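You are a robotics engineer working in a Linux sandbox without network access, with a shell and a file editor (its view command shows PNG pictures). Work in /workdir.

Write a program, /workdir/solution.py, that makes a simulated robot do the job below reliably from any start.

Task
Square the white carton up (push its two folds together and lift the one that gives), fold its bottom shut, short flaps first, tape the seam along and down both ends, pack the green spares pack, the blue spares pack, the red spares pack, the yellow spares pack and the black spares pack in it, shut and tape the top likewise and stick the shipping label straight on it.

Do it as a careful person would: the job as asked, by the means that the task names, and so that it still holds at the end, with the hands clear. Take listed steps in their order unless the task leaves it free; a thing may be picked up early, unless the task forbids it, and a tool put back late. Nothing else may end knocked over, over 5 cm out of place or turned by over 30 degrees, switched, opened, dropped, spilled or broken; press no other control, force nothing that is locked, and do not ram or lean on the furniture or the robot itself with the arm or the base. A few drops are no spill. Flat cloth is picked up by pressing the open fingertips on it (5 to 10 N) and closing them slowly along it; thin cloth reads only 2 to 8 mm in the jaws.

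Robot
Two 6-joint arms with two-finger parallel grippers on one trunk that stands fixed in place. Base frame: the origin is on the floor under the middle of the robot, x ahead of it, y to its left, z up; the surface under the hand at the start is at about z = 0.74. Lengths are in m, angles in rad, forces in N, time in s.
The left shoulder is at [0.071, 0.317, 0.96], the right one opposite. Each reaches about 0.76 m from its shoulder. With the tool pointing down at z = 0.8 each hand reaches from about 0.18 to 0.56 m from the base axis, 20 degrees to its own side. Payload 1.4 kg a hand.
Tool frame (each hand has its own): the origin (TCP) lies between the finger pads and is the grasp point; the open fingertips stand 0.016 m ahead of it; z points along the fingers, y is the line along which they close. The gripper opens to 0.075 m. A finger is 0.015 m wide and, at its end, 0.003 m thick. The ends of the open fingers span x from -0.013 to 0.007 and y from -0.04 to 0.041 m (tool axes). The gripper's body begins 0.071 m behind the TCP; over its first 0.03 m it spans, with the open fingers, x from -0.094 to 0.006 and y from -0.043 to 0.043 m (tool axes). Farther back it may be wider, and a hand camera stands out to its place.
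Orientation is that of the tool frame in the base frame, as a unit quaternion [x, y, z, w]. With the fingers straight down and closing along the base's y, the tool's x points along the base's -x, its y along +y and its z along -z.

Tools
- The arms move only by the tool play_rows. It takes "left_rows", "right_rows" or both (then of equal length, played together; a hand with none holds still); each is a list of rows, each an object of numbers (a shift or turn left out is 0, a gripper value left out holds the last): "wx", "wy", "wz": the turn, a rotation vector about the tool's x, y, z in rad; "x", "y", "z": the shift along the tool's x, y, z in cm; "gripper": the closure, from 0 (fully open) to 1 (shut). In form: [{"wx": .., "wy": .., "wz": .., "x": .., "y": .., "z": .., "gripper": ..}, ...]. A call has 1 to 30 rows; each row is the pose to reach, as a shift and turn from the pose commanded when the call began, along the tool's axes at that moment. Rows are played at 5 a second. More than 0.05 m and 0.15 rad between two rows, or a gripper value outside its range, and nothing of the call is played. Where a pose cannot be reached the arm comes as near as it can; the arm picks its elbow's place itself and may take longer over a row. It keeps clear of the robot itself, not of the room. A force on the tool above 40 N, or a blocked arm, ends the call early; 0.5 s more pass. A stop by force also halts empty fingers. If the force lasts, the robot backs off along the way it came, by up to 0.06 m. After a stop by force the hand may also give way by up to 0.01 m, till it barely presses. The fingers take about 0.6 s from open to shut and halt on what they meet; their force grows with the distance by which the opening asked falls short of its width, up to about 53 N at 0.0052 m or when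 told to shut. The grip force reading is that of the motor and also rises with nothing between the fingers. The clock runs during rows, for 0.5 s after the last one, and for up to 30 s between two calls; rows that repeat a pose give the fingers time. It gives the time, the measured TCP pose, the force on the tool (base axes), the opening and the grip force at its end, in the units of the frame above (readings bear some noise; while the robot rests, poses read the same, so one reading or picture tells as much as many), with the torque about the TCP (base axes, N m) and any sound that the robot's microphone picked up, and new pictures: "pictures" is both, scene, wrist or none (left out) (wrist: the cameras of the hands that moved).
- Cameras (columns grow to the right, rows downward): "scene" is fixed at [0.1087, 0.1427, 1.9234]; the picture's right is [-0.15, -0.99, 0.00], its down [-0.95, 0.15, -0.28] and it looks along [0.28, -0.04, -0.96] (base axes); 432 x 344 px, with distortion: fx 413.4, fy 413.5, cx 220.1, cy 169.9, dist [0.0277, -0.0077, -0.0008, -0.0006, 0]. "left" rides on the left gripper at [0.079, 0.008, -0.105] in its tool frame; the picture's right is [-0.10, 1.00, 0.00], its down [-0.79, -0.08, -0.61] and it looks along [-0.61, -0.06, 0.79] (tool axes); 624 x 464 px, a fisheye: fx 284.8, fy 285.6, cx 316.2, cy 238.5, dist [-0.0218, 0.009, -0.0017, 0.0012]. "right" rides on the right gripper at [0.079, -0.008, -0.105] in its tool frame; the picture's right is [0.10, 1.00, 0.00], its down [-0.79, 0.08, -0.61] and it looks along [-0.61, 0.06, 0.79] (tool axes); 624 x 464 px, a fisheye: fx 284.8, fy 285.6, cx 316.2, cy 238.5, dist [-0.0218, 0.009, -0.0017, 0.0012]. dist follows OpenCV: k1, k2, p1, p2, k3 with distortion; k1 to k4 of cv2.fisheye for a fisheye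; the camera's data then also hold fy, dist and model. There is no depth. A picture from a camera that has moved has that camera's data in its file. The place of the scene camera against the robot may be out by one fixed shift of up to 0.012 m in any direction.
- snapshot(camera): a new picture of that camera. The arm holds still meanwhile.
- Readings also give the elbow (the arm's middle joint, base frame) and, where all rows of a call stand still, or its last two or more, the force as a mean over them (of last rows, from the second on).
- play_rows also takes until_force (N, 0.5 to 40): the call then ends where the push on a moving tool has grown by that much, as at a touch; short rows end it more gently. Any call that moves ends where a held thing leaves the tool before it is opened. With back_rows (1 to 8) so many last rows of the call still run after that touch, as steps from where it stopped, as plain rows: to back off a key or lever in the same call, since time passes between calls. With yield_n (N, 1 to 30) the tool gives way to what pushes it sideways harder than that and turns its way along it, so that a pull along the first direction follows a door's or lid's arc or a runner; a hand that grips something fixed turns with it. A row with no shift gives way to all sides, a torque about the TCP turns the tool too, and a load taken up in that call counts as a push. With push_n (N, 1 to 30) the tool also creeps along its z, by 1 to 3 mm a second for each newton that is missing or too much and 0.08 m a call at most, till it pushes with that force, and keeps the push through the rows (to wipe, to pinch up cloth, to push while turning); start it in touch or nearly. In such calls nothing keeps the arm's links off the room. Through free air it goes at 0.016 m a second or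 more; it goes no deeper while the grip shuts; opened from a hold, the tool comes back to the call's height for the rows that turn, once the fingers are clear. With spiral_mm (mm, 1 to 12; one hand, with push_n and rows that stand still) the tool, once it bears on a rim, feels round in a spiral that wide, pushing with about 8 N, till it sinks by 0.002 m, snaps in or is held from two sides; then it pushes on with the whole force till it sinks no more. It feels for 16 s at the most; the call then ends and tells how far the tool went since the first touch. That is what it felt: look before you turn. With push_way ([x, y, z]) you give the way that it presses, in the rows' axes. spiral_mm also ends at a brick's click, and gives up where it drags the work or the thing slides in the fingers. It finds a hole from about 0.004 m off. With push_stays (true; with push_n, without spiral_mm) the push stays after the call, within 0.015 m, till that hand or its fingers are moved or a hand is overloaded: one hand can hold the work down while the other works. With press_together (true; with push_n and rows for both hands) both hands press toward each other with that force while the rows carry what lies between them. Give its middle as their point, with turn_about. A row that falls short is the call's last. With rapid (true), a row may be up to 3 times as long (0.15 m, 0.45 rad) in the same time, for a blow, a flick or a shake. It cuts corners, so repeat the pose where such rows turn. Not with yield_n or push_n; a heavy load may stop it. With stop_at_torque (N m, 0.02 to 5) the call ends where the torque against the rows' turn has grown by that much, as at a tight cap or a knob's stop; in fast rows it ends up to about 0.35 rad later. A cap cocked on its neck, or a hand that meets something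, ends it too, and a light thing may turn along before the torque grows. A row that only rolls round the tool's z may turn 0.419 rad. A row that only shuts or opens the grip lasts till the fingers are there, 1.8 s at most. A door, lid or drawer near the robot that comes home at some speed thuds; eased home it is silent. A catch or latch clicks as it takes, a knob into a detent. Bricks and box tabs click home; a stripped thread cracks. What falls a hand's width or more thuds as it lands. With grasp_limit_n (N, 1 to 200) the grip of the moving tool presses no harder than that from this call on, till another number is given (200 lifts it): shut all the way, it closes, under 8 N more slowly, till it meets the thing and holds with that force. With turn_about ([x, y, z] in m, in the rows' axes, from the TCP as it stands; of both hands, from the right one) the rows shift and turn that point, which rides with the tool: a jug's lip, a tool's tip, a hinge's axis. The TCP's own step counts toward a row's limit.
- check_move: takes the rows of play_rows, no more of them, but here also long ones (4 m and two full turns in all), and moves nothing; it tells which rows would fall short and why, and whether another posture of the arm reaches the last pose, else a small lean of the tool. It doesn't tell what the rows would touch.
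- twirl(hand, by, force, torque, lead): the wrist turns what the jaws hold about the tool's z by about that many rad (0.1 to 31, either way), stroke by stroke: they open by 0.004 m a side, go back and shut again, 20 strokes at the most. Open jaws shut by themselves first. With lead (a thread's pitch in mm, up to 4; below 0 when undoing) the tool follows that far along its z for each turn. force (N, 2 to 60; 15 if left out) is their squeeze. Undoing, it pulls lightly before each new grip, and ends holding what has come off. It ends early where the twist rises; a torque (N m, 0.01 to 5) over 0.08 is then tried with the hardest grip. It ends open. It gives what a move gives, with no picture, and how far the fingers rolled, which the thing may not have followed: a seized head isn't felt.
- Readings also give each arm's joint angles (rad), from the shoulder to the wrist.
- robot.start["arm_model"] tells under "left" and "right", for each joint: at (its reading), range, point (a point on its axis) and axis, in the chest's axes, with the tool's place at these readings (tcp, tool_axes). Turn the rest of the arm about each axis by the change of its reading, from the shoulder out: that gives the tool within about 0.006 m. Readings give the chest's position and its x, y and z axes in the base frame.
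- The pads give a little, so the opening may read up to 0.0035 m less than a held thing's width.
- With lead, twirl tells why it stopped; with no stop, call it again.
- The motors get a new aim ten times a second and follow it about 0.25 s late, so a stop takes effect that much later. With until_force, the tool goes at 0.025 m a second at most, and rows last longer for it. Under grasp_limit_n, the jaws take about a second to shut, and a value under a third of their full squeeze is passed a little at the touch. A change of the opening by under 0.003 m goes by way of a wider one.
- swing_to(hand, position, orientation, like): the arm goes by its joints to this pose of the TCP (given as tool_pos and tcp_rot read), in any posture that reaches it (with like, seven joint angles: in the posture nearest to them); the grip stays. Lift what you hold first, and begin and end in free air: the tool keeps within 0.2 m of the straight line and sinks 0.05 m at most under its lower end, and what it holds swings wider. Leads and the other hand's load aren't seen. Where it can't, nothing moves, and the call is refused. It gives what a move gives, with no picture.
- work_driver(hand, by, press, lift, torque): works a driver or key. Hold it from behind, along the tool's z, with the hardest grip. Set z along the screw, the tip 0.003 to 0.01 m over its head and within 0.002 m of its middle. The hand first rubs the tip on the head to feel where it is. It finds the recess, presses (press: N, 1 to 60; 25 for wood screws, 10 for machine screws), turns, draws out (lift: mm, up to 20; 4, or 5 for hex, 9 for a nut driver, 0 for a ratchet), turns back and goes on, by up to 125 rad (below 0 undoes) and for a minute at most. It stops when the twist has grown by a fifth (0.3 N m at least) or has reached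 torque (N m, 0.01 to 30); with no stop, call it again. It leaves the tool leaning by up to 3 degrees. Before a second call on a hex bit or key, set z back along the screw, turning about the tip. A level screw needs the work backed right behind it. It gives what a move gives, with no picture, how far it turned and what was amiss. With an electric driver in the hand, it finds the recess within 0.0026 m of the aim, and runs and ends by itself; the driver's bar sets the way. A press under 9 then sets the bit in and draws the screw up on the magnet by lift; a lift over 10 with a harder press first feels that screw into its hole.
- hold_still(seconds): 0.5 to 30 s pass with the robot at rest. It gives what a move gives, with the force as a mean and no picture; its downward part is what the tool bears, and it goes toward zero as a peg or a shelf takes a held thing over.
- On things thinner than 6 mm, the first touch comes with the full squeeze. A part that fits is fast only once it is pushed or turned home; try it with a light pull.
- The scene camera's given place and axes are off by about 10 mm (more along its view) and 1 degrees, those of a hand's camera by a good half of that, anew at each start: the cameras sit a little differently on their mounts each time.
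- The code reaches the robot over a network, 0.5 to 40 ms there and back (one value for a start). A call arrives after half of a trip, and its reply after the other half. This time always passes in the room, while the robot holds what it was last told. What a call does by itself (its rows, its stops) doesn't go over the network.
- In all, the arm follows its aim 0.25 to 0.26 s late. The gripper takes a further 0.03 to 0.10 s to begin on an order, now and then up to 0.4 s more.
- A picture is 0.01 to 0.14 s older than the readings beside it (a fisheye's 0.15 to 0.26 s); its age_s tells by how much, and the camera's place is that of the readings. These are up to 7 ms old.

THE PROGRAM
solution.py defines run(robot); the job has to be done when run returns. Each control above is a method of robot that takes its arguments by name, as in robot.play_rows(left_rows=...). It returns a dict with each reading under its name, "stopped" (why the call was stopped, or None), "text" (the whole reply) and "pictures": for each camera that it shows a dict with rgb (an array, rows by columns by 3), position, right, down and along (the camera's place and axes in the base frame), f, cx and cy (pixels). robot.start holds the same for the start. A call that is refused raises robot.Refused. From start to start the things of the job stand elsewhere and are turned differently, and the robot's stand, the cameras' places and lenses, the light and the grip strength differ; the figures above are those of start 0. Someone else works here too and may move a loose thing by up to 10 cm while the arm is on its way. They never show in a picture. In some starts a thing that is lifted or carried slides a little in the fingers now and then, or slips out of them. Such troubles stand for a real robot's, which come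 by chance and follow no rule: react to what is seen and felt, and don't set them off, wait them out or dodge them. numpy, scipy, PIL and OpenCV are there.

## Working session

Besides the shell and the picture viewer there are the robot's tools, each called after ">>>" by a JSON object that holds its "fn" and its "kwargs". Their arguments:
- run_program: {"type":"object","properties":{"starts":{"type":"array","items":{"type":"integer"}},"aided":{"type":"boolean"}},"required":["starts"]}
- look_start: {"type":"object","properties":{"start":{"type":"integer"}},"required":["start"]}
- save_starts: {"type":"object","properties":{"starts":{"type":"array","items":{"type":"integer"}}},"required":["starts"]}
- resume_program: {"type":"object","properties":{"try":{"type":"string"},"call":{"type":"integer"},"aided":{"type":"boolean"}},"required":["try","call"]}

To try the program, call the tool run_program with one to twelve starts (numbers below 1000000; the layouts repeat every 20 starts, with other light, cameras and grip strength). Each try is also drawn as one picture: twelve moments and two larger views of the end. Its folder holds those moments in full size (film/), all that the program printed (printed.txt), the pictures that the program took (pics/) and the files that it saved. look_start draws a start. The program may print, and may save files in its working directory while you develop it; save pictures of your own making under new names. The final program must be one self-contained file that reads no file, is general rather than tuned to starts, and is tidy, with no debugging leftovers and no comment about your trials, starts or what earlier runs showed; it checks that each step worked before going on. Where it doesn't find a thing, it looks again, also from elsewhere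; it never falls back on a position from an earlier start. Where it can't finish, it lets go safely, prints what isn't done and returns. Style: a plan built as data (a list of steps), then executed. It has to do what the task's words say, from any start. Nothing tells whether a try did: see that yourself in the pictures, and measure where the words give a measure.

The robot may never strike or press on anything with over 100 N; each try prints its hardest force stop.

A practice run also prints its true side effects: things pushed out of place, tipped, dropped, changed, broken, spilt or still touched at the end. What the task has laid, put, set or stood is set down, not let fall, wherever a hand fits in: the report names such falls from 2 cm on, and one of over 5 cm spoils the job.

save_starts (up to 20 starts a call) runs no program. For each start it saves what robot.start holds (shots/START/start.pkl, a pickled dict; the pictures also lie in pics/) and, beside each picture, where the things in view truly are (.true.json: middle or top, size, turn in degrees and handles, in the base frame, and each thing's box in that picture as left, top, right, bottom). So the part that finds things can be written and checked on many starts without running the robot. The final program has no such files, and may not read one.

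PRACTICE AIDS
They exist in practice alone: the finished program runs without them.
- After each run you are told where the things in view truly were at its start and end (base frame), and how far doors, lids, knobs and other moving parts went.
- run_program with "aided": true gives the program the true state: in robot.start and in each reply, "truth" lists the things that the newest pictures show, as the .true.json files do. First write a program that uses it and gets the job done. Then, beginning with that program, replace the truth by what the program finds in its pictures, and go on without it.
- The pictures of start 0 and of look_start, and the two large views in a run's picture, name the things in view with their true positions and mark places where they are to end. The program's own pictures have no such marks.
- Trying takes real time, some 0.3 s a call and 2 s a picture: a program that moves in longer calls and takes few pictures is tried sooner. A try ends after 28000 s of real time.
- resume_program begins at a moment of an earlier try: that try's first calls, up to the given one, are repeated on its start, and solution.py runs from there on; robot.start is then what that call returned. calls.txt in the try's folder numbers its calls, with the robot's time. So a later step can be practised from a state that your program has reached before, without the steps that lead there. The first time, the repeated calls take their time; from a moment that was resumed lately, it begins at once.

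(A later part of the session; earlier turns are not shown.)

```bash
cd /workdir/src; cat c_cam.py d_see.py e_world.py
```

```text
from a_base import *


class Camera:
    """A fisheye picture with its lens and its place in the base frame."""

    def __init__(self, picture, p, R):
        self.rgb, self.p, self.R = np.ascontiguousarray(picture["rgb"]), p, R
        self.f = np.array([picture["f"], picture.get("fy", picture["f"])])
        self.c = np.array([picture["cx"], picture["cy"]])
        self.k = np.r_[1, picture.get("dist", [])][::-1]

    def pixels(self, points):
        v = (np.asarray(points, float) - self.p) @ self.R
        r = np.hypot(v[..., 0], v[..., 1]) + 1e-12
        angle = np.arctan2(r, v[..., 2])
        return v[..., :2] * (angle * np.polyval(self.k, np.minimum(angle, 1.5) ** 2) / r)[..., None] * self.f + self.c

    def rays(self, pixels):
        """Unit rays through pixels, in the camera's axes."""
        n = (pixels - self.c) / self.f
        angle = r = np.linalg.norm(n, axis=1) + 1e-12
        for _ in range(6):
            angle = r / np.polyval(self.k, np.minimum(angle, 1.5) ** 2)
        return np.c_[n * (np.sin(angle) / r)[:, None], np.cos(angle)]

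    def sample(self, points, image):
        uv = self.pixels(points).astype(np.float32)
        return cv2.remap(image, uv[..., 0], uv[..., 1], cv2.INTER_LINEAR)
from c_cam import *
from e_world import *

CELL = 0.003
GREENNESS, WARMTH = np.float32([-0.6, 1, -0.4]), np.float32([1, 0, -1])
CARD_TINT = np.float32([0.37, 0.25, 0.33])
HUES = {"red": (0, 24), "tape": (32, 16), "yellow": (49, 16), "green": (135, 40), "blue": (212, 30)}


def near(value, width):
    return np.clip(2 - 2 * np.abs(value) / width, 0, 1)


def ramp(value, zero, one):
    return np.clip((value - zero) / (one - zero), 0, 1)


def log_colours(rgb, blur):
    return np.log(cv2.GaussianBlur(rgb.astype(np.float32), (0, 0), blur) + 2)


def table_colour(camera):
    """The colour that the bare table has in this camera: the commonest pale green at table height."""
    seen = camera.sample(grid(np.arange(0.2, 0.7, 0.005), np.arange(-0.45, 0.6, 0.005), TABLE), log_colours(camera.rgb, 1.5)).reshape(-1, 3)
    seen = seen[(seen[:, 1] > np.log(60)) & (np.abs(seen @ WARMTH + 0.07) < 0.25)]
    counts, bins = np.histogram(seen @ GREENNESS, np.arange(0.08, 0.22, 0.005))
    like = np.abs(seen @ GREENNESS - bins[np.argmax(np.convolve(counts, np.ones(5), "same"))]) < 0.02
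    return np.median(seen[like], 0)


class View(Camera):
    """A hand's picture with maps (0 to 255) of what looks like bare table, white card and so on, and of what is not hidden."""

    def __init__(self, arm, picture, table):
        super().__init__(picture, *arm.camera(arm.q))
        self.arm, self.q = arm, arm.q
        self.log = log_colours(self.rgb, 0.7) - table
        tint = cv2.GaussianBlur(self.log, (0, 0), 0.8)
        green, warm, light = tint @ GREENNESS, tint @ WARMTH, tint[..., 1]
        hue, depth, value = cv2.split(cv2.cvtColor(np.exp(self.log - CARD_TINT), cv2.COLOR_RGB2HSV))
        maps = {look: near(wrap(hue - middle, 360), width) * ramp(depth, 0.27, 0.42) * ramp(value, 0.1, 0.18) for look, (middle, width) in HUES.items()}
        maps["table"] = ramp(green, -0.06, -0.02) * ramp(green, 0.105, 0.06) * near(warm, 0.2) * near(light + 0.2, 0.9)
        maps["wall"] = ramp(green, -0.02, -0.055) * ramp(green, -0.2, -0.16) * near(warm, 0.5) * ramp(light, -0.85, -0.6)
        maps["card"] = near(green + 0.115, 0.085) * near(warm - 0.03, 0.25) * ramp(light, -0.5, -0.3)
        maps["black"] = ramp(value, 0.5, 0.35) * ramp(depth, 0.5, 0.35) * (1 - maps["table"])
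        maps["pale"] = ramp(value, 0.5, 0.7) * ramp(depth, 0.4, 0.25) * (1 - maps["table"])
        self.maps = {look: np.uint8(255 * share) for look, share in maps.items()}
        self.maps.update({"not " + look: 255 - self.maps[look] for look in ("table", "card", "red")})
        self.clear = cv2.erode(np.uint8(self.rgb.max(2) > 7), np.ones((3, 3)))

    def cover(self, *bodies):
        """A mask of the pixels that convex bodies, given by their corners, cover."""
        mask = np.zeros_like(self.clear)
        for corners in bodies:
            points = np.linspace(corners[:, None], corners, 9).reshape(-1, 3)
            sight = (points - self.p) @ self.R
            points = points[sight[:, 2] > 0.1 * np.linalg.norm(sight, axis=1)]
            if len(points) > 2:
                cv2.fillConvexPoly(mask, cv2.convexHull(self.pixels(points).astype(np.int32)), 1)
        return mask

    def hide(self, *bodies):
        self.clear &= ~self.cover(*bodies)

    def hide_balls(self, balls):
        for ball, distance in zip(balls, np.linalg.norm(balls[:, :3] - self.p, axis=1)):
            if (ball[:3] - self.p) @ self.R[:, 2] > 0.1 * distance:
                cv2.circle(self.clear, self.pixels(ball[:3]).astype(int).tolist(), int(self.f[0] * (ball[3] + 0.012) / distance), 0, -1)

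    def shows(self, look, points):
        """How much each point of a grid looks like this (0 to 1), or nan where it is hidden."""
        return np.where(self.sample(points, self.clear), self.sample(points, self.maps[look]) / 255, np.nan)

    def silhouette(self, corners):
        """The pairs of corners that bound a convex body in this picture."""
        d = corners - self.p
        d /= np.linalg.norm(d, axis=1)[:, None]
        d = d @ axes(d.sum(0), self.R[:, 0] + self.R[:, 1] * 0.01)
        hull = cv2.convexHull((1000 * d[:, :2] / np.maximum(d[:, 2:], 0.02)).astype(np.float32), returnPoints=False)[:, 0]
        return np.c_[hull, np.roll(hull, -1)]

    def edges(self, frame, outline, reach):
        """Where the picture shows an outline: the edges' ends (in the frame's axes) and the rays to them (camera axes)."""
        corners, inside, outside = outline
        ends = corners[self.silhouette(frame(corners))]
        counts = np.round(np.linalg.norm(ends[:, 1] - ends[:, 0], axis=1) / 0.008).astype(int)
        share = np.concatenate([(np.arange(n) + 1) / (n + 1) for n in counts])[:, None]
        ends = np.repeat(ends, counts, axis=0)
        a, b = frame(ends[:, 0]), frame(ends[:, 1])
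        uv = self.pixels(a + share * (b - a))
        along = self.pixels(a + (share + 1e-3) * (b - a)) - uv
        normal = along[:, ::-1] * [1, -1] / np.linalg.norm(along, axis=1)[:, None]
        steps = np.arange(-reach, reach + 1.0)

        def across(image, offset):
            at = (uv[:, None] + normal[:, None] * (steps + offset)[:, None]).astype(np.float32)
            return cv2.remap(image, at[..., 0], at[..., 1], cv2.INTER_LINEAR).astype(float)

        inner, outer = (np.array([sum(across(self.maps[look], side * k) for k in (2.5, 3.5, 5)) / 765 for look in (inside, outside)]) for side in (-1, 1))
        contrast = (inner[0] - outer[0] + outer[1] - inner[1]) / 2
        slope = np.linalg.norm(across(self.log, 0.7) - across(self.log, -0.7), axis=2)
        worth = (np.minimum(inner[0], outer[1]) > 0.45) * (contrast - 0.25) * np.sqrt(slope) * (1 - 0.3 * (steps / reach) ** 2) * across(self.clear, 0)
        row, best = np.arange(len(uv)), np.argmax(worth[:, 1:-1], 1) + 1
        low, top, high = (slope[row, best + k] for k in (-1, 0, 1))
        found = (worth[row, best] > 0) & (top > 0.03)
        shift = steps[best] + np.clip(0.5 * (high - low) / np.maximum(2 * top - low - high, 1e-6), -1, 1)
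        return ends[found], self.rays(uv + normal * shift[:, None])[found]


def search(views, pattern, low, high, yaws):
    """How well (0 to 1) the views show a pattern at the best place in an area, and that place."""
    pad = int(max(np.linalg.norm(points, axis=1).max() for *_, points in pattern) / CELL) + 2
    xs, ys = (a + CELL * np.arange(-pad, (b - a) / CELL + pad) for a, b in zip(low, high))
    layers = {}
    for height in {height for _, height, _ in pattern}:
        cells, looks = grid(xs, ys, TABLE + height), {look for look, level, _ in pattern if level == height}
        sums, weight = dict.fromkeys(looks, 0.003), 0.01
        for view in views:
            sight, uv = cells - view.p, view.pixels(cells).astype(np.float32)
            worth = cv2.remap(view.clear, uv, None, cv2.INTER_NEAREST) * np.minimum(0.285 * sight[..., 2] / np.sum(sight ** 2, -1), 1) ** 2
            sums = {look: sums[look] + worth / 255 * cv2.remap(view.maps[look], uv, None, cv2.INTER_LINEAR) for look in looks}
            weight = weight + worth
        layers.update({(look, height): np.float32(sums[look] / weight) for look in looks})
    best = -1, None
    for yaw in yaws:
        match = 1
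        for look, height, points in pattern:
            kernel = np.zeros((2 * pad + 1,) * 2, np.float32)
            np.add.at(kernel, tuple(np.round(points @ rz(yaw).T / CELL + pad).astype(int).T[:2]), 1 / len(points))
            match = match * np.maximum(cv2.matchTemplate(layers[look, height], kernel, cv2.TM_CCORR), 0) ** (1 / len(pattern))
        i, j = np.unravel_index(np.argmax(match), match.shape)
        if match[i, j] > best[0]:
            best = match[i, j], standing(xs[i + pad], ys[j + pad], yaw)
    return best


def fit(views, things, reaches, extra=np.zeros(0), place_cameras=lambda extra: []):
    """Shift and turn things on the table, and with them any unknowns of the cameras, till their outlines match the views.

    place_cameras applies those unknowns and gives how unlikely they are. The result is, for each thing, how many points
    of its outline match.
    """
    start = np.array([[*thing.frame.p[:2], thing.frame.yaw] for thing in things])
    levels = np.array([thing.frame.p[2] for thing in things])
    values = np.r_[start.ravel(), extra]
    for reach in reaches:
        found = [(i, k, *view.edges(thing.frame, outline, reach)) for i, view in enumerate(views) for k, thing in enumerate(things) for outline in thing.outlines]
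        of_view, of_thing = (np.concatenate([np.full(len(item[3]), item[n]) for item in found]) for n in (0, 1))
        ends, rays = (np.concatenate([item[n] for item in found]) for n in (2, 3))

        def misses(values):
            x, y, yaw = values[:start.size].reshape(-1, 3)[of_thing].T[..., None]
            c, s = np.cos(yaw), np.sin(yaw)
            sight = np.stack([x + c * ends[..., 0] - s * ends[..., 1], y + s * ends[..., 0] + c * ends[..., 1], levels[of_thing, None] + ends[..., 2]], -1)
            sight -= np.array([view.p for view in views])[of_view, None]
            normal = np.cross(sight[:, 0], sight[:, 1])
            return 290 * np.einsum("ni,nij,nj->n", normal, np.array([view.R for view in views])[of_view], rays) / np.linalg.norm(normal, axis=1)

        def residuals(values, weights):
            doubts = place_cameras(values[start.size:])
            return np.r_[weights * misses(values), doubts, ((values[:start.size].reshape(-1, 3) - start) / [0.03, 0.03, 0.3]).ravel()]

        for _ in range(4):
            weights = 0.5 / np.hypot(reach / 6, misses(values))
            r = residuals(values, weights)
            J = np.array([residuals(values + step, weights) - r for step in 1e-6 * np.eye(len(values))]).T / 1e-6
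            values = values - np.linalg.solve(J.T @ J, J.T @ r)
            place_cameras(values[start.size:])
        for thing, place, level in zip(things, values[:start.size].reshape(-1, 3), levels):
            thing.frame = standing(*place, level)
    return np.bincount(of_thing, np.abs(misses(values)) < 2, len(things))
from b_body import *

HALF_WIDTH, HALF_LENGTH, HALF_DEPTH, FLAP, SKIN = 0.087, 0.122, 0.0505, 0.085, 0.002
HALF_TUBE = HALF_DEPTH + FLAP
SHORT_HINGE = -0.0035
LEFT_FOLD, RIGHT_FOLD = 0.1178, -0.286
PACKS = {"green": (0.09, 0.052, 0.04), "blue": (0.085, 0.05, 0.032), "red": (0.075, 0.045, 0.026),
         "yellow": (0.062, 0.04, 0.03), "black": (0.06, 0.036, 0.024)}
LABEL = (0.114, 0.076, 0.0)
FEEDER_TOP = 0.075
ROLL, ROLLER = np.array([0.13, 0.027, 0.029]), np.array([0.232, -0.03, 0.029])
TABLE_SIZE = np.array([0.7, 1.2])


def block(size, middle=(0, 0, 0)):
    """The eight corners of a box."""
    return (np.indices((2, 2, 2)).reshape(3, -1).T - 0.5) * size + middle


def resting(size, x=0.0, y=0.0):
    return block(size, (x, y, size[2] / 2))


def corners_of(box, margin=0.0):
    return Frame(box[:, 3], box[:, :3])(block(2 * (box[:, 4] + margin)))


def drum(middle, radius, heights, count=20):
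    return np.array([middle + rz(a) @ [radius, 0, z] for a in np.arange(count) * 2 * np.pi / count for z in heights])


def grid(xs, ys, z=0.0):
    return np.stack(np.broadcast_arrays(np.asarray(xs)[:, None], ys, z), -1)


def patch(half_x, half_y, x=0.0, y=0.0, rim=1.0):
    """Points that fill a rectangle, or a band this wide along the inside of its rim."""
    points = grid(*(np.linspace(-half, half, 1 + int(half / 0.001)) for half in (half_x, half_y))).reshape(-1, 3)
    return points[(np.abs(points[:, :2]) > [half_x - rim, half_y - rim]).any(1)] + [x, y, 0]


def ring(inner, outer, middle):
    points = patch(outer, outer)
    return points[np.abs(2 * np.linalg.norm(points, axis=1) - inner - outer) <= outer - inner] + middle * [1, 1, 0]


class Thing:
    """Something that stands on the table.

    solids are the corners of the boxes that it fills; outlines are (corners, look inside, look outside) of convex parts
    whose edges show in pictures; pattern is (look, height, points) for what shows from above, at one of its yaws (degrees).
    A thing that gets carried has a width in the jaws, and a weight that acts at its middle.
    """

    def __init__(self, solids, outlines=(), pattern=(), yaws=(), width=0.0, weight=0.0, frame=None):
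        self.solids, self.outlines, self.pattern, self.yaws = solids, outlines, pattern, yaws
        self.width, self.weight, self.frame = width, weight, frame

    @property
    def centre(self):
        return np.vstack(self.solids).mean(0)

    def boxes(self):
        return [self.frame.box(np.ptp(part, axis=0), (part.max(0) + part.min(0)) / 2) for part in self.solids]

    def balls(self):
        """Balls, in its own axes, that outline it."""
        balls = []
        for part in self.solids:
            radius = np.clip(np.ptp(part, axis=0).min() / 2, 0.002, 0.016)
            steps = [np.linspace(a + radius, b - radius, 1 + int((b - a) / 0.033)) for a, b in zip(part.min(0), part.max(0))]
            balls += [[*middle, radius] for middle in product(*steps)]
        return np.array(balls)

    def moved(self, frame):
        return Thing(self.solids, self.outlines, frame=frame)


def make_pack(colour):
    length, width, height = PACKS[colour]
    shape = resting(PACKS[colour])
    return Thing([shape], [(shape, "not table", "table")],
                 [(colour, height, patch(length / 2, width / 2, rim=0.005)), ("pale", height, patch(length / 2 - 0.008, width / 2 - 0.008)),
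                  ("table", height / 2, patch(length / 2 + 0.025, width / 2 + 0.025, rim=0.012))], range(0, 180, 8), width, 0.7)


def make_gun():
    """The tape gun lying on its side, x along the handle from the handle's middle."""
    handle = block((0.124, 0.023, 0.032), (0, 0, ROLL[2]))
    roll = [block(size, ROLL) for size in ((0.106, 0.06, 0.056), (0.06, 0.106, 0.056))]
    return Thing([handle, *roll, block((0.07, 0.036, 0.056), ROLLER + [-0.021, 0.004, 0])],
                 [(handle, "red", "not red"), (drum(ROLL, 0.053, (-0.024, 0.024)), "tape", "table")],
                 [("red", 0.045, patch(0.055, 0.008)), ("tape", 0.054, ring(0.039, 0.05, ROLL)), ("red", 0.055, ring(0, 0.033, ROLL))],
                 range(0, 360, 8), 0.023, 3.8)


def make_feeder():
    """The label feeder, x along the offered label from that label's middle and away from its free end."""
    label = block(LABEL, (0, 0, FEEDER_TOP))
    return Thing([resting((0.118, 0.12, FEEDER_TOP), 0.027), label], [(label, "card", "not card")],
                 [("pale", FEEDER_TOP, patch(0.055, 0.036, rim=0.006)), ("black", FEEDER_TOP, patch(0.008, 0.05, 0.07)),
                  ("black", FEEDER_TOP, np.r_[patch(0.04, 0.006, 0.02, 0.048), patch(0.04, 0.006, 0.02, -0.048)]),
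                  ("pale", FEEDER_TOP, patch(0.008, 0.034, -0.046))], range(-72, 73, 6))


def make_sheet():
    """The instruction sheet that leans back on its stand, from the middle of its foot."""
    steps = [resting((0.2 - 0.025 * k, 0.43, 0.045 * (k + 1)), 0.1 + 0.0125 * k) for k in range(6)]
    face = np.array([[0.15 * k, y, 0.003 + 0.255 * k] for y in (-0.21, 0.21) for k in (0, 1)])
    return Thing(steps, [(face, "card", "table")],
                 [("card", 0, patch(0.008, 0.2, 0.012)), ("table", 0, patch(0.008, 0.2, -0.012))]
                 + [("table", 0, patch(0.01, 0.02, 0, y)) for y in (-0.24, 0.24)], range(-21, 22, 3))


def make_table():
    """The table from its near right corner, with the wall that may stand at its right end."""
    return Thing([block((2.0, 0.2, 2.0), (0.3, -0.1, 0))], [],
                 [("table", 0, patch(0.012, 0.4, 0.014, 0.4)), ("not table", 0, patch(0.012, 0.4, -0.014, 0.4)),
                  ("table", 0, patch(0.25, 0.012, 0.25, 0.014)), ("not table", 0, patch(0.25, 0.012, 0.25, -0.014))], range(-4, 5, 2))


UNSEEN = Thing([resting((1.0, 2.0, 0.08), 0.6), resting((0.5, 2.0, 0.3), 0.8), block((2.0, 0.2, 2.0), (0.5, -0.57, 0))], frame=standing(0, 0, 0))
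FLAP_WAYS = {"far": X, "near": -X, "left": Y, "right": -Y}
FLAT_SECTION = [(LEFT_FOLD, 0), (LEFT_FOLD, 0.0078), (-0.05, 0.0137), (RIGHT_FOLD, 0.0137), (RIGHT_FOLD, 0.006), (-0.12, 0)]
SECTION = [(a * (HALF_WIDTH + notch), b * (HALF_LENGTH - notch)) for a, b, notch in product((1, -1), (1, -1), (SKIN, -SKIN))]


class Carton(Thing):
    """The carton; its frame lies on the table under its body's middle, y along its long side.

    Its stance is flat, tube (lying, both ends open), on flaps (bottom up), on side (bottom shut) or upright; slant is
    the angle of a tube's end walls; flaps holds the angles, in degrees, of the flaps that are uppermost.
    """

    def __init__(self, frame, stance="flat", slant=90, shut=0):
        self.frame, self.stance, self.slant = frame, stance, 2 if stance == "flat" else slant
        self.flaps = dict.fromkeys(FLAP_WAYS, shut) if stance in ("on flaps", "upright") else {}
        self.hollow = False

    @property
    def solids(self):
        if self.stance == "flat":
            return [np.array([[x, y, z] for x in (-HALF_TUBE, HALF_TUBE) for y, z in FLAT_SECTION])]
        if self.stance in ("tube", "on side"):
            ends = -HALF_TUBE, HALF_TUBE if self.stance == "tube" else HALF_DEPTH + SKIN
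            wall = rx(rad(90 - self.slant))[:, 2]
            return [np.array([[x, y, 0] + wall * (z + HALF_WIDTH + SKIN) for x in ends for z, y in SECTION])]
        return [np.array([[x, y, z] for x, y in SECTION for z in (0, self.top.p[2] - TABLE + SKIN)])]

    @property
    def outlines(self):
        looks = ("card", "not card") if self.stance == "flat" else ("wall", "table")
        return [(np.vstack(self.solids + [self.frame.local(flap) for flap in self.raised()]), *looks)]

    @property
    def middle(self):
        return self.frame.then(UP * {"on flaps": HALF_TUBE + 0.0005, "upright": HALF_DEPTH + SKIN}.get(self.stance, HALF_WIDTH + SKIN))

    @property
    def top(self):
        """A frame between the hinges of the upper long flaps."""
        return self.middle.then(UP * HALF_DEPTH)

    def flap_boxes(self):
        boxes = []
        for name, angle in self.flaps.items():
            way = FLAP_WAYS[name]
            out, half = (HALF_WIDTH, HALF_LENGTH) if way[0] else (HALF_LENGTH, HALF_WIDTH)
            hinge = self.top.then(way * out + UP * SHORT_HINGE * abs(way[1]), axes(UP, way) @ ry(-rad(angle)))
            boxes.append(hinge.box((2 * SKIN, 2 * half - 0.01, FLAP), UP * FLAP / 2))
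        return boxes

    def raised(self):
        """The corners of the flaps that stand straight up."""
        return [corners_of(box) for box, angle in zip(self.flap_boxes(), self.flaps.values()) if angle == 0]

    def boxes(self):
        if not self.hollow:
            return super().boxes() + self.flap_boxes()
        height = self.top.p[2] - TABLE + FLAP
        return [self.frame.box(np.where(way, 0.02, [0.2, 0.27, height]), way * [HALF_WIDTH + 0.008, HALF_LENGTH + 0.008, 0] + UP * height / 2)
                for way in FLAP_WAYS.values()]


FLAT_MIDDLE = (LEFT_FOLD + RIGHT_FOLD) / 2
FLAT_PATTERN = [("card", 0.01, patch(0.133, 0.2, rim=0.04)), ("not card", 0.0, patch(0.16, 0.227, rim=0.022))]
```

```bash
cd /workdir/src; cat f_plan.py g_eyes.py h_poses.py
```

```text
from b_rig import *
from e_world import *
from scipy.sparse.csgraph import dijkstra

LEVER = np.array([0.45, 0.45, 0.35, 0.25, 0.2, 0.12])
ROOMY, TIGHT = 0.025, -0.008
FINGERS, PALM_END = slice(12, 32), 44


class Planner:
    """Finds poses and ways that are within reach and clear of the robot and of the things on the table."""

    def __init__(self, rig, things):
        self.rig, self.things = rig, things
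        self.dice = np.random.default_rng(0)

    def outline(self, arm, q, width=None, burden=None):
        tool = np.r_[hand_balls(arm.width if width is None else width), arm.burden if burden is None else burden]
        return arm_balls(arm.hand, q + arm.errors[:6], tool) + [*arm.errors[6:9], 0]

    def posed(self, arm, goal=None, **shape):
        return self.outline(arm, arm.motors(goal or arm.goal)[0], **shape)

    def gauge(self, arm, touch=(), things=None, partner=None, **shape):
        """A function that gives the arm's least gap at given motor angles; fingers and load may touch the named things."""
        things = self.things if things is None else things
        hard = np.array(TRUNK + [box for name, thing in things.items() if name not in touch for box in thing.boxes()])
        soft = np.array([box for name in touch if name in things for box in things[name].boxes()])
        if partner is None:
            partner = self.posed(self.rig.other(arm))

        def gap(q):
            balls = self.outline(arm, q, **shape)
            body = np.delete(balls[:PALM_END], FINGERS, 0)[2:]
            above = balls[:, 2] - balls[:, 3] - TABLE
            least = min(box_gaps(balls[2:], hard).min(), above.min() + (ROOMY if touch else 0), above[FINGERS.stop:PALM_END].min(),
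                        ball_gaps(balls[FINGERS.start:], balls[:7]).min() + 0.01)
            if len(soft):
                least = min(least, box_gaps(body, soft).min())
            return min(least, ball_gaps(balls, partner).min()) if len(partner) else least
        return gap

    def rate(self, arm, goals, gap, beat=-1.0):
        """The least room, in metres, that these goals leave to joint limits and obstacles."""
        least, angles = ROOMY, []
        for goal in goals:
            q, margin = arm.motors(goal)
            least = min(least, 0.15 * margin)
            if least <= beat:
                return least
            angles.append(q)
        for q in angles:
            least = min(least, gap(q))
            if least <= beat:
                break
        return least

    def best(self, arm, options, goals_for, beat=-1.0, **scene):
        """The room left by the option whose goals leave the most, and that option; earlier ones are preferred."""
        gap, choice = self.gauge(arm, **scene), None
        for option in options:
            room = self.rate(arm, goals_for(*option), gap, beat + 0.001)
            if room > beat + 0.001:
                beat, choice = room, option
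                if room >= ROOMY - 0.001:
                    break
        return beat, choice

    def choose(self, arm, what, options, goals_for, **scene):
        room, choice = self.best(arm, options, goals_for, TIGHT, **scene)
        if choice is None:
            raise Trouble(f"the {arm.hand} hand has no room to {what}")
        return choice

    def route(self, arm, goal, **scene):
        """Goals that take the arm by its joints to a goal, round whatever is in the way."""
        gap = self.gauge(arm, width=max(arm.width, opening(goal.grip)) if goal.grip is not None else None, **scene)
        ends = np.array([arm.motors(arm.goal)[0], arm.motors(goal)[0]])
        slack = np.array([gap(q) for q in ends])

        def free(q):
            return gap(q) > min(ROOMY, *(slack + 0.1 * np.linalg.norm((ends - q) * LEVER, axis=1))) - 0.004

        def passable(a, b):
            steps = np.linspace(a, b, 3 + int(np.linalg.norm((b - a) * LEVER) / 0.02))[1:-1]
            return all(map(free, steps[self.dice.permutation(len(steps))]))

        nodes, verdicts = list(ends), {}
        for count in (0, 40, 80, 160):
            for _ in range(count):
                end = (arm.goal, goal)[self.dice.integers(2)]
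                q = arm.motors(end.but(UP * self.dice.uniform(0, 0.2) - end.R[:, 2] * self.dice.uniform(0, 0.08) + self.dice.normal(0, 0.03, 3)))[0]
                q = q + self.dice.integers(2) * (self.dice.random(6) * (ends[self.dice.integers(2)] - q) + self.dice.normal(0, count / 300, 6))
                q = np.clip(q, Q_LOW + 0.08, Q_HIGH - 0.08)
                if free(q) and np.allclose(arm.motors(Goal(*arm.pose(q)))[0], q):
                    nodes.append(q)
            cost = np.linalg.norm((np.array(nodes)[:, None] - nodes) * LEVER, axis=2) + 0.02
            while True:
                for (i, j), verdict in verdicts.items():
                    cost[i, j] = cost[j, i] = cost[i, j] * verdict
                before = dijkstra(cost, indices=1, return_predecessors=True)[1]
                if before[0] < 0:
                    break
                path = [0]
                while path[-1] != 1:
                    leg = tuple(sorted((path[-1], before[path[-1]])))
                    if leg not in verdicts:
                        verdicts[leg] = passable(nodes[leg[0]], nodes[leg[1]])
                    if not verdicts[leg]:
                        break
                    path.append(before[path[-1]])
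                else:
                    return [Goal(*arm.pose(nodes[k])) for k in path[1:-1]] + [goal]
        raise Trouble(f"the {arm.hand} hand finds no clear way to {goal.spot.round(3)}")

    def go(self, goals, rest=0, speed=0.22, **scene):
        """Take the arms to their goals through free air: together if that is clear, else one after the other."""
        pace = dict(speed=speed, spin=0.72, by_joints=True, rest=rest)
        if len(goals) == 2:
            ways = {arm: self.route(arm, goal, partner=(), **scene) for arm, goal in goals.items()}
            legs = max(map(len, ways.values()))
            tracks = []
            for arm, way in ways.items():
                angles = [arm.motors(goal)[0] for goal in [arm.goal] + way + way[-1:] * (legs - len(way))]
                tracks.append([self.outline(arm, q) for a, b in zip(angles, angles[1:]) for q in np.linspace(a, b, 16)])
            gaps = [ball_gaps(*pair).min() for pair in zip(*tracks)]
            if min(gaps) > min(ROOMY, gaps[0], gaps[-1]) - 0.002:
                return self.rig.move(ways, **pace)
            if ball_gaps(tracks[0][-1], tracks[1][0]).min() < ball_gaps(tracks[0][0], tracks[1][-1]).min():
                goals = dict(reversed(goals.items()))
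        for arm, goal in goals.items():
            self.rig.move({arm: self.route(arm, goal, **scene)}, **pace)

    def viewpoint(self, arm, target, distance, slope, swing, roll=0):
        """The goal that has the hand's camera look at a target, which shows a little above the fingers."""
        x, y = (target - arm_base(arm.hand))[:2]
        sight = rz(np.arctan2(y, x) - arm.side * rad(swing)) @ ry(rad(slope)) @ axes(X, -Y) @ rz(arm.side * rad(roll))
        return Goal(target - sight[:, 2] * distance, sight @ rx(-0.25) @ arm.eye[1].T, arm.eye[0])

    def varied_views(self, arm, target, count):
        """Clear viewpoints that differ as much as may be in the joints, in an order that is short to travel."""
        gap = self.gauge(arm)
        goals = [self.viewpoint(arm, target, *option) for option in product((0.34, 0.42), (42, 55, 70), (-30, 0, 30, 60), (-80, -40, 0, 40, 80))]
        goals = [goal for goal in goals if self.rate(arm, [goal], gap, 0.02) > 0.02]
        angles = np.array([arm.motors(goal)[0] for goal in [arm.goal] + goals]) * [1, 1, 1, 1, 1.3, 0.8]
        apart = np.linalg.norm(angles[:, None] - angles, axis=2)
        chosen, tour = [0], [0]
        while len(chosen) <= count:
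            chosen.append(np.argmax(apart[chosen].min(0)))
        while len(tour) < len(set(chosen)):
            tour.append(min(set(chosen) - set(tour), key=apart[tour[-1]].__getitem__))
        return [goals[k - 1] for k in tour[1:]]


def at_rest(arm):
    return Goal([0.27, 0.33 * arm.side, 0.99], rz(-arm.side * 0.8) @ DOWN)
from d_see import *
from f_plan import *
from copy import copy

USUAL_ERRORS = np.r_[0.006, 0.01, 0.012, 0.06, 0.025, 0.04, [0.02] * 3, [0.006] * 3, [0.01] * 3]
TIP_CORNERS = np.array([[0.0058, side * 0.039, 0.0155] for side in (-1, 1)])
WIDE, CLOSE = (40, 28, 18, 10, 6, 4), (12, 7, 4)
MISFIT = 0.03


class Eyes:
    """Looks with the hands' cameras and keeps the places of the things up to date."""

    def __init__(self, planner):
        self.planner, self.rig, self.things = planner, planner.rig, planner.things
        self.table_colours = {}

    def view(self, arm):
        """A new picture by this hand, once it has come to rest, with the robot masked out."""
        self.rig.settle()
        picture = self.rig.robot.snapshot(camera=arm.hand)["pictures"][arm.hand]
        if arm not in self.table_colours:
            self.table_colours[arm] = table_colour(Camera(picture, *arm.camera(arm.q)))
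        view = View(arm, picture, self.table_colours[arm])
        own, other = (self.planner.outline(each, each.q) for each in (arm, self.rig.other(arm)))
        view.hide_balls(np.r_[own[:7], other])
        view.hide(corners_of(TRUNK[0]))
        for part in (*np.split(own[FINGERS], 2), own[FINGERS.stop:][:6]):
            view.hide((part[:, None, :3] + (part[:, None, 3:] + 0.003) * np.r_[np.eye(3), -np.eye(3)]).reshape(-1, 3))
        return view

    def look(self, arms, target, distance=0.32, slope=55, swing=0, spread=0.0):
        """Views of a point, or of one beside it for each hand, from about this far, this steeply and this much from the hand's own side."""
        changes = sorted(product((0, 1, 2, -1), (0, 1, -1, 2), (0, 1, -1, 2, -2), (0, 2, -2)), key=np.linalg.norm)
        options = [(distance + 0.04 * d, slope + 10 * s, swing + 20 * w, 20 * r) for d, s, w, r in changes]
        goals, partner = {}, () if len(arms) == 2 else None
        for arm in arms:
            aim = lambda *option: [self.planner.viewpoint(arm, target + Y * arm.side * spread, *option)]
            goals[arm] = aim(*self.planner.choose(arm, "look", options, aim, partner=partner))[0]
            partner = self.planner.posed(arm, goals[arm])
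        self.planner.go(goals)
        return [self.view(arm) for arm in arms]

    def fingertips(self, views):
        """The pixels of a hand's open fingertips: the ends of what stays dark in all of its views."""
        light = np.max([view.log[..., 1] for view in views], axis=0)
        tips = []
        for u, v in views[0].pixels(Frame(*views[0].arm.pose(views[0].q))(TIP_CORNERS)).astype(int) - 35:
            rows, columns = np.nonzero(cv2.resize(light[v:v + 70, u:u + 70], None, fx=4, fy=4, interpolation=cv2.INTER_CUBIC) < -0.45)
            if not len(rows):
                raise Trouble("a fingertip does not show in its hand's pictures")
            tips.append([u + (columns[rows < rows.min() + 6].mean() - 1.5) / 4, v + (rows.min() - 1.5) / 4])
        return np.array(tips)

    def calibrate(self, views, things, reaches):
        """Find how each arm's readings and camera are off, from varied views of the same things."""
        own = {arm: [view for view in views if view.arm is arm] for arm in self.rig.arms}
        tips = {arm: self.fingertips(own[arm]) for arm in own}
        middles = {arm: arm_base(arm.hand) + [0.3, 0, -0.15] for arm in own}

        def place_cameras(errors):
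            doubts = []
            for arm, arm_errors in zip(own, np.split(errors, 2)):
                arm.errors = arm_errors
                for view in own[arm]:
                    view.p, view.R = arm.camera(view.q)
                doubts += [arm.errors / USUAL_ERRORS, (view.pixels(Frame(*arm.pose(view.q))(TIP_CORNERS)) - tips[arm]).ravel() / 0.6,
                           (arm.pose(joints_for(arm.hand, middles[arm], DOWN)[0])[0] - middles[arm]) / 0.002]
            return np.concatenate(doubts)

        matches = fit(views, things, reaches, np.concatenate([arm.errors for arm in own]), place_cameras)
        for arm in own:
            arm.goal = Goal(*arm.pose(arm.aim))
        return matches

    def spot(self, thing, views, low, high, yaws=None):
        """Place a thing where the views show it within an area; tells whether they do."""
        match, frame = search(views, thing.pattern, low, high, rad(thing.yaws if yaws is None else yaws))
        seen = thing.moved(frame)
        if match < 0.48 or thing.outlines and fit(views, [seen], CLOSE)[0] < 8:
            return False
        thing.frame = seen.frame
        return True

    def find(self, arm, name):
        """Look for a thing round its last place, from one side after another; gives the views that show it."""
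        thing = self.things[name]
        for distance, slope, swing, within in ((0.28, 65, 0, 0.13), (0.38, 60, 40, 0.25), (0.4, 55, -30, 0.4)):
            views = self.look([arm], thing.frame(thing.centre), distance, slope, swing)
            if self.spot(thing, views, thing.frame.p[:2] - within, thing.frame.p[:2] + within):
                return views
        raise Trouble(f"the {name} is not to be seen")

    def confirm(self, arm, name):
        """See from where the hand is that a thing is still there, and exactly where."""
        thing = self.things[name]
        if not self.spot(thing, [self.view(arm)], thing.frame.p[:2] - 0.015, thing.frame.p[:2] + 0.015, np.degrees(thing.frame.yaw) + np.arange(-12, 13, 4)):
            self.find(arm, name)
            raise Trouble(f"the {name} was not where it had been")

    def misfit(self, views, carton):
        """How much of the views contradicts a supposed carton: table seen in it, and card seen beside it."""
        filled = [corners_of(box, 0.012) for name, thing in {**self.things, "carton": carton}.items() if name != "table" for box in thing.boxes()]
        table_top = self.things["table"].frame(block([*(TABLE_SIZE - 0.08), 0], [*TABLE_SIZE / 2, 0]))
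        wrong, area = 0, 1
        for view in views:
            inside = view.cover(carton.frame(carton.solids[0])) & view.clear
            if carton.raised():
                inside &= ~view.cover(np.vstack(carton.raised()))
            beside = view.cover(table_top) & view.cover(carton.frame(resting((0.5, 0.7, 0.3)))) & ~view.cover(*filled) & view.clear
            amiss = inside & (view.maps["table"] > 200) | beside & (view.maps["wall"] > 200)
            wrong += np.sum(cv2.erode(amiss, np.ones((5, 5))))
            area += np.sum(inside)
        return wrong / area

    def match_carton(self, views, carton, shift):
        """How many points of a carton's outline match the views once it is fitted to them from beside its place, and that fit."""
        carton = copy(carton)
        carton.frame = carton.frame.then([*shift, 0])
        matches = fit(views, [carton], WIDE)[0]
        return matches * (self.misfit(views, carton) < MISFIT), carton

    def find_carton(self, arms=None, others=()):
        """Look at the carton from one side after another, till it is found as supposed or as one of the others; gives the views."""
        supposed = self.things["carton"]
        for distance, slope, swing in ((0.42, 55, 20), (0.46, 60, 45), (0.46, 65, -10)):
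            views = self.look(arms or self.rig.arms, supposed.frame(supposed.centre * [1, 1, 0]), distance, slope, swing, 0.05)
            for shift in sorted(product((0, -0.08, 0.08), repeat=2), key=np.linalg.norm):
                matches, carton = max((self.match_carton(views, carton, shift) for carton in (supposed, *others)), key=lambda match: match[0])
                if matches >= 20 * len(views):
                    self.things["carton"] = carton
                    return views
        raise Trouble(f"the carton is not to be seen as it should be ({supposed.stance})")

    def confirm_carton(self, *arms):
        """See from where the hands are that the carton is still there."""
        if self.misfit([self.view(arm) for arm in arms], self.things["carton"]) > MISFIT:
            raise Trouble("the carton was not where it had been")
from f_plan import *

CARRY_GRASPS = [Frame([0.03, 0, ROLL[2]], ry(-rad(tilt)) @ DOWN) for tilt in (0, 15, 30)]
TAPING_GRASP = Frame([0.045, 0, ROLL[2]], rz(np.pi) @ DOWN)
GUN_IN_HAND = np.c_[TAPING_GRASP.local(make_gun().balls()[:, :3]), make_gun().balls()[:, 3]]
FAR_TILTS = (0, 15, 30, 45)
SPRING, CREASE_TIME = 0.61, 10
TURN_PITCH, SLIDE_PITCH = 113, 165
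FLOOR = 0.009
BERTHS = {"green": (0.035, 0.035, 0, 12), "blue": (0.035, -0.06, 0, 12), "red": (-0.024, -0.053, 0, 0),
          "yellow": (-0.024, 0.023, 0, 0), "black": (-0.024, 0.008, PACKS["yellow"][2], 0)}
LABEL_SPOT, LABEL_PINCH = -0.046, -0.041

# The roller's way: along the seam, height over the top, the gun's lean, push along the seam, push down.
TAPE_START = [(-0.17, -0.06, 10, 0, 0)]
TAPE_STICK = [(-0.14, -0.06, 15, 0, 0), (-0.136, -0.06, 15, 4.5, 0)]
TAPE_UP = [(-0.136, -0.015, 15, 4, 0), (-0.136, 0.002, 15, 1.5, 0), (-0.128, 0.018, 15, 0, 0), (-0.112, 0.018, 15, 0, 0),
           (-0.112, 0.014, 15, 0, 7), (-0.06, 0.014, 15, 0, 7), (0, 0.014, 25, 0, 6), (0.03, 0.014, 32, 0, 6)]
TAPE_ON = [(0.07, 0.014, 0, 0, 7), (0.1, 0.014, -52, 0, 5)]
TAPE_DOWN = [(0.112, 0.014, -52, 0, 5), (0.122, 0.014, -52, 0, 2), (0.133, 0.01, -52, 0, 1), (0.136, -0.005, -52, -1, 0),
             (0.136, -0.015, -52, -4.5, 0), (0.136, -0.062, -52, -4.5, 0)]
TAPE_EASE = [(0.138, -0.062, -52, 0, 0)]
TAPE_CUT = [(0.16, -0.062, -30, 0, 0), (0.24, -0.04, -22, 0, 0)]


def aimed(frame, spot, R, point=TIP, push=(0, 0, 0), grip=None):
    return Goal(frame(spot), frame.R @ R, point, frame.R @ push, grip)


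def inward(arm, pitch, lean, camera):
    """Tool axes: the fingers pitched forward from straight up, then leaned toward the other arm, the camera inside (1) or outside (-1)."""
    way, across = ry(rad(pitch))[:, 2], -Y * arm.side
    c, s = np.cos(rad(lean)), np.sin(rad(lean))
    return axes(way * c + across * s, camera * (across * c - way * s))


def outward(arm, spot, tilt, lean=0, roll=0):
    """Tool axes: the fingers down, tilted away from the shoulder, leaned sideways and rolled."""
    x, y, _ = spot - arm_base(arm.hand)
    return rz(np.arctan2(y, x)) @ ry(-rad(tilt)) @ rx(rad(lean)) @ DOWN @ rz(rad(roll))


def holding(frame, grasp, up=0.0, grip=None):
    return Goal(frame(grasp.p) + UP * up, frame.R @ grasp.R, grip=grip)


def pack_grasps(colour, tilts=(0, 8, -8, 15, -15, 22, -22)):
    """Grasps by a pack's top, the more central and upright ones first."""
    length, _, height = PACKS[colour]
    ways = sorted(product((0, 0.2, -0.2, 0.36, -0.36), tilts, (0, np.pi)), key=lambda way: abs(way[0]) + abs(way[1]) / 60)
    return [Frame([share * length, 0, height - 0.003], rz(turn) @ ry(rad(tilt)) @ DOWN) for share, tilt, turn in ways]


def stowing(carton, colour, grasp):
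    """From over the open flaps down to a pack's berth, where those by the far wall lean a little toward the robot."""
    x, y, z, lean = BERTHS[colour]
    low = FLOOR + z + PACKS[colour][1] / 2 * np.sin(rad(lean))
    return [holding(carton.frame.then([x, y, height], ry(-rad(angle)) @ rz(-np.pi / 2)), grasp)
            for height, angle in ((0.22, 14), (0.13, lean), (0.07, lean), (low, lean))]


def backing(frame, slant, out=0.0, up=0.0, slew=0, **more):
    """The left fingertips against the fold that stays on the table."""
    return aimed(frame, [0, 0.124 + out, 0.002 + up], rz(rad(slew)) @ rx(-rad(np.interp(slant, [15, 95], [20, 48]))) @ DOWN, **more)


def lifted_fold(slant):
    return np.array([0, -0.12 - 0.17 * np.cos(rad(slant)), 0.004 + 0.17 * np.sin(rad(slant))])


def prying(frame, slant, out=0.0, up=0.0, slew=0, **more):
    """The back of a right finger against the fold that gives; upright at first, so that it bears on the upper layer."""
    tilt = np.interp(slant, [8, 65], [0, 35])
    return aimed(frame, lifted_fold(slant) + [0, -out, up], rz(-rad(slew)) @ rx(rad(tilt)) @ DOWN, [0, 0.015, 0.009 - tilt / 5000], **more)


def bending(frame, slant, out=0.0, up=0.0, **more):
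    """The right fingers, a little apart, round the lifted fold."""
    return aimed(frame, lifted_fold(slant) + [0, -out, up], rx(rad(min(45, 88 - slant / 2))) @ DOWN, [0, -0.002, 0.008], **more)


def clamping(arm, middle, pitch, out=0.0, force=0.0, grip=None):
    """Spread fingertips against an end wall: high up to carry the carton level, at its middle to turn it."""
    up, lean = (0.035, 42) if pitch == SLIDE_PITCH else (0, 47)
    return aimed(middle, [0, arm.side * (HALF_LENGTH + 0.003 + out), up], inward(arm, pitch, lean, 1), push=-Y * arm.side * force, grip=grip)


def on_flap(name, angle, radius, off=0.0):
    """A point on the outside of an upper flap that is bent in by an angle, and that side's normal, in the axes of the top."""
    way, c, s = FLAP_WAYS[name], np.cos(rad(angle)), np.sin(rad(angle))
    normal = way * c + UP * s
    return way * [HALF_WIDTH, HALF_LENGTH, 0] + UP * SHORT_HINGE * abs(way[1]) + (UP * c - way * s) * radius + normal * off, normal


def folding(arm, top, angle, off=0.0, force=0.0, grip=None):
    """Shut fingertips on the hand's own short flap."""
    spot, normal = on_flap(arm.hand, angle, 0.06, 0.004 + off)
    R = inward(arm, np.interp(angle, [0, 70], [150, 175]), np.interp(angle, [0, 120], [52, 32]), -1)
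    return aimed(top, spot, R, push=-normal * force, grip=grip)


def sinking(top, pitch, up=0.0, force=0.0, grip=None):
    """Open fingers on the edges of both short flaps."""
    return aimed(top, [-0.04, 0, SHORT_HINGE - 0.022 + up], ry(rad(pitch)), push=-UP * force, grip=grip)


def pinching(arm, top, flap, style, angle, out=0.0, off=0.0, **more):
    """The left fingers round the end of a long flap."""
    along, lean, camera = style
    R = inward(arm, 180 - FLAP_WAYS[flap][0] * angle, lean, camera)
    return aimed(top, on_flap(flap, angle, 0.064, off)[0] + Y * (along + out), R, (0, 0, 0), **more)


def creasing(arm, top, flap, angle, off=0.0, force=0.0, grip=None):
    """The shut right fingertips on a long flap."""
    return aimed(top, on_flap(flap, angle, 0.064, SKIN + off)[0] - Y * 0.07, inward(arm, 165, 18, -1), push=-UP * force, grip=grip)


def straddling(arm, top, up=0.0, force=0.0, out=0.0, grip=None):
    """The open left fingers on both long flaps, either side of the seam."""
    return aimed(top, [0, 0.085 + out, SKIN + up], inward(arm, np.interp(up, [0.02, 0.07], [180, 168]), 22, -1), push=-UP * force, grip=grip)


def dabbing(arm, spot, style, up=0.0, force=0.0, grip=None):
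    """Shut fingertips on a level face."""
    return Goal(spot + UP * up, outward(arm, spot, *style), TIP, -UP * force, grip)


def taping(top, way, grasp=TAPING_GRASP):
    R = TAPING_GRASP.R.T @ grasp.R
    return [aimed(top, [0, y, z], axes(X, rx(rad(lean)) @ -UP) @ R, grasp.local(ROLLER), [0, along, -down]) for y, z, lean, along, down in way]


def label_place(top):
    return top.then([LABEL_SPOT, 0, SKIN], rz(np.pi / 2))


def label_holding(frame, style, along=0.0, up=0.0, grip=None):
    """The right fingertips above and below the near end of a label that lies in this frame."""
    tilt, slew, camera = style
    return aimed(frame, [LABEL_PINCH + along, 0, up], ry(rad(tilt)) @ rz(rad(slew)) @ axes(X, -Y * camera), grip=grip)
```

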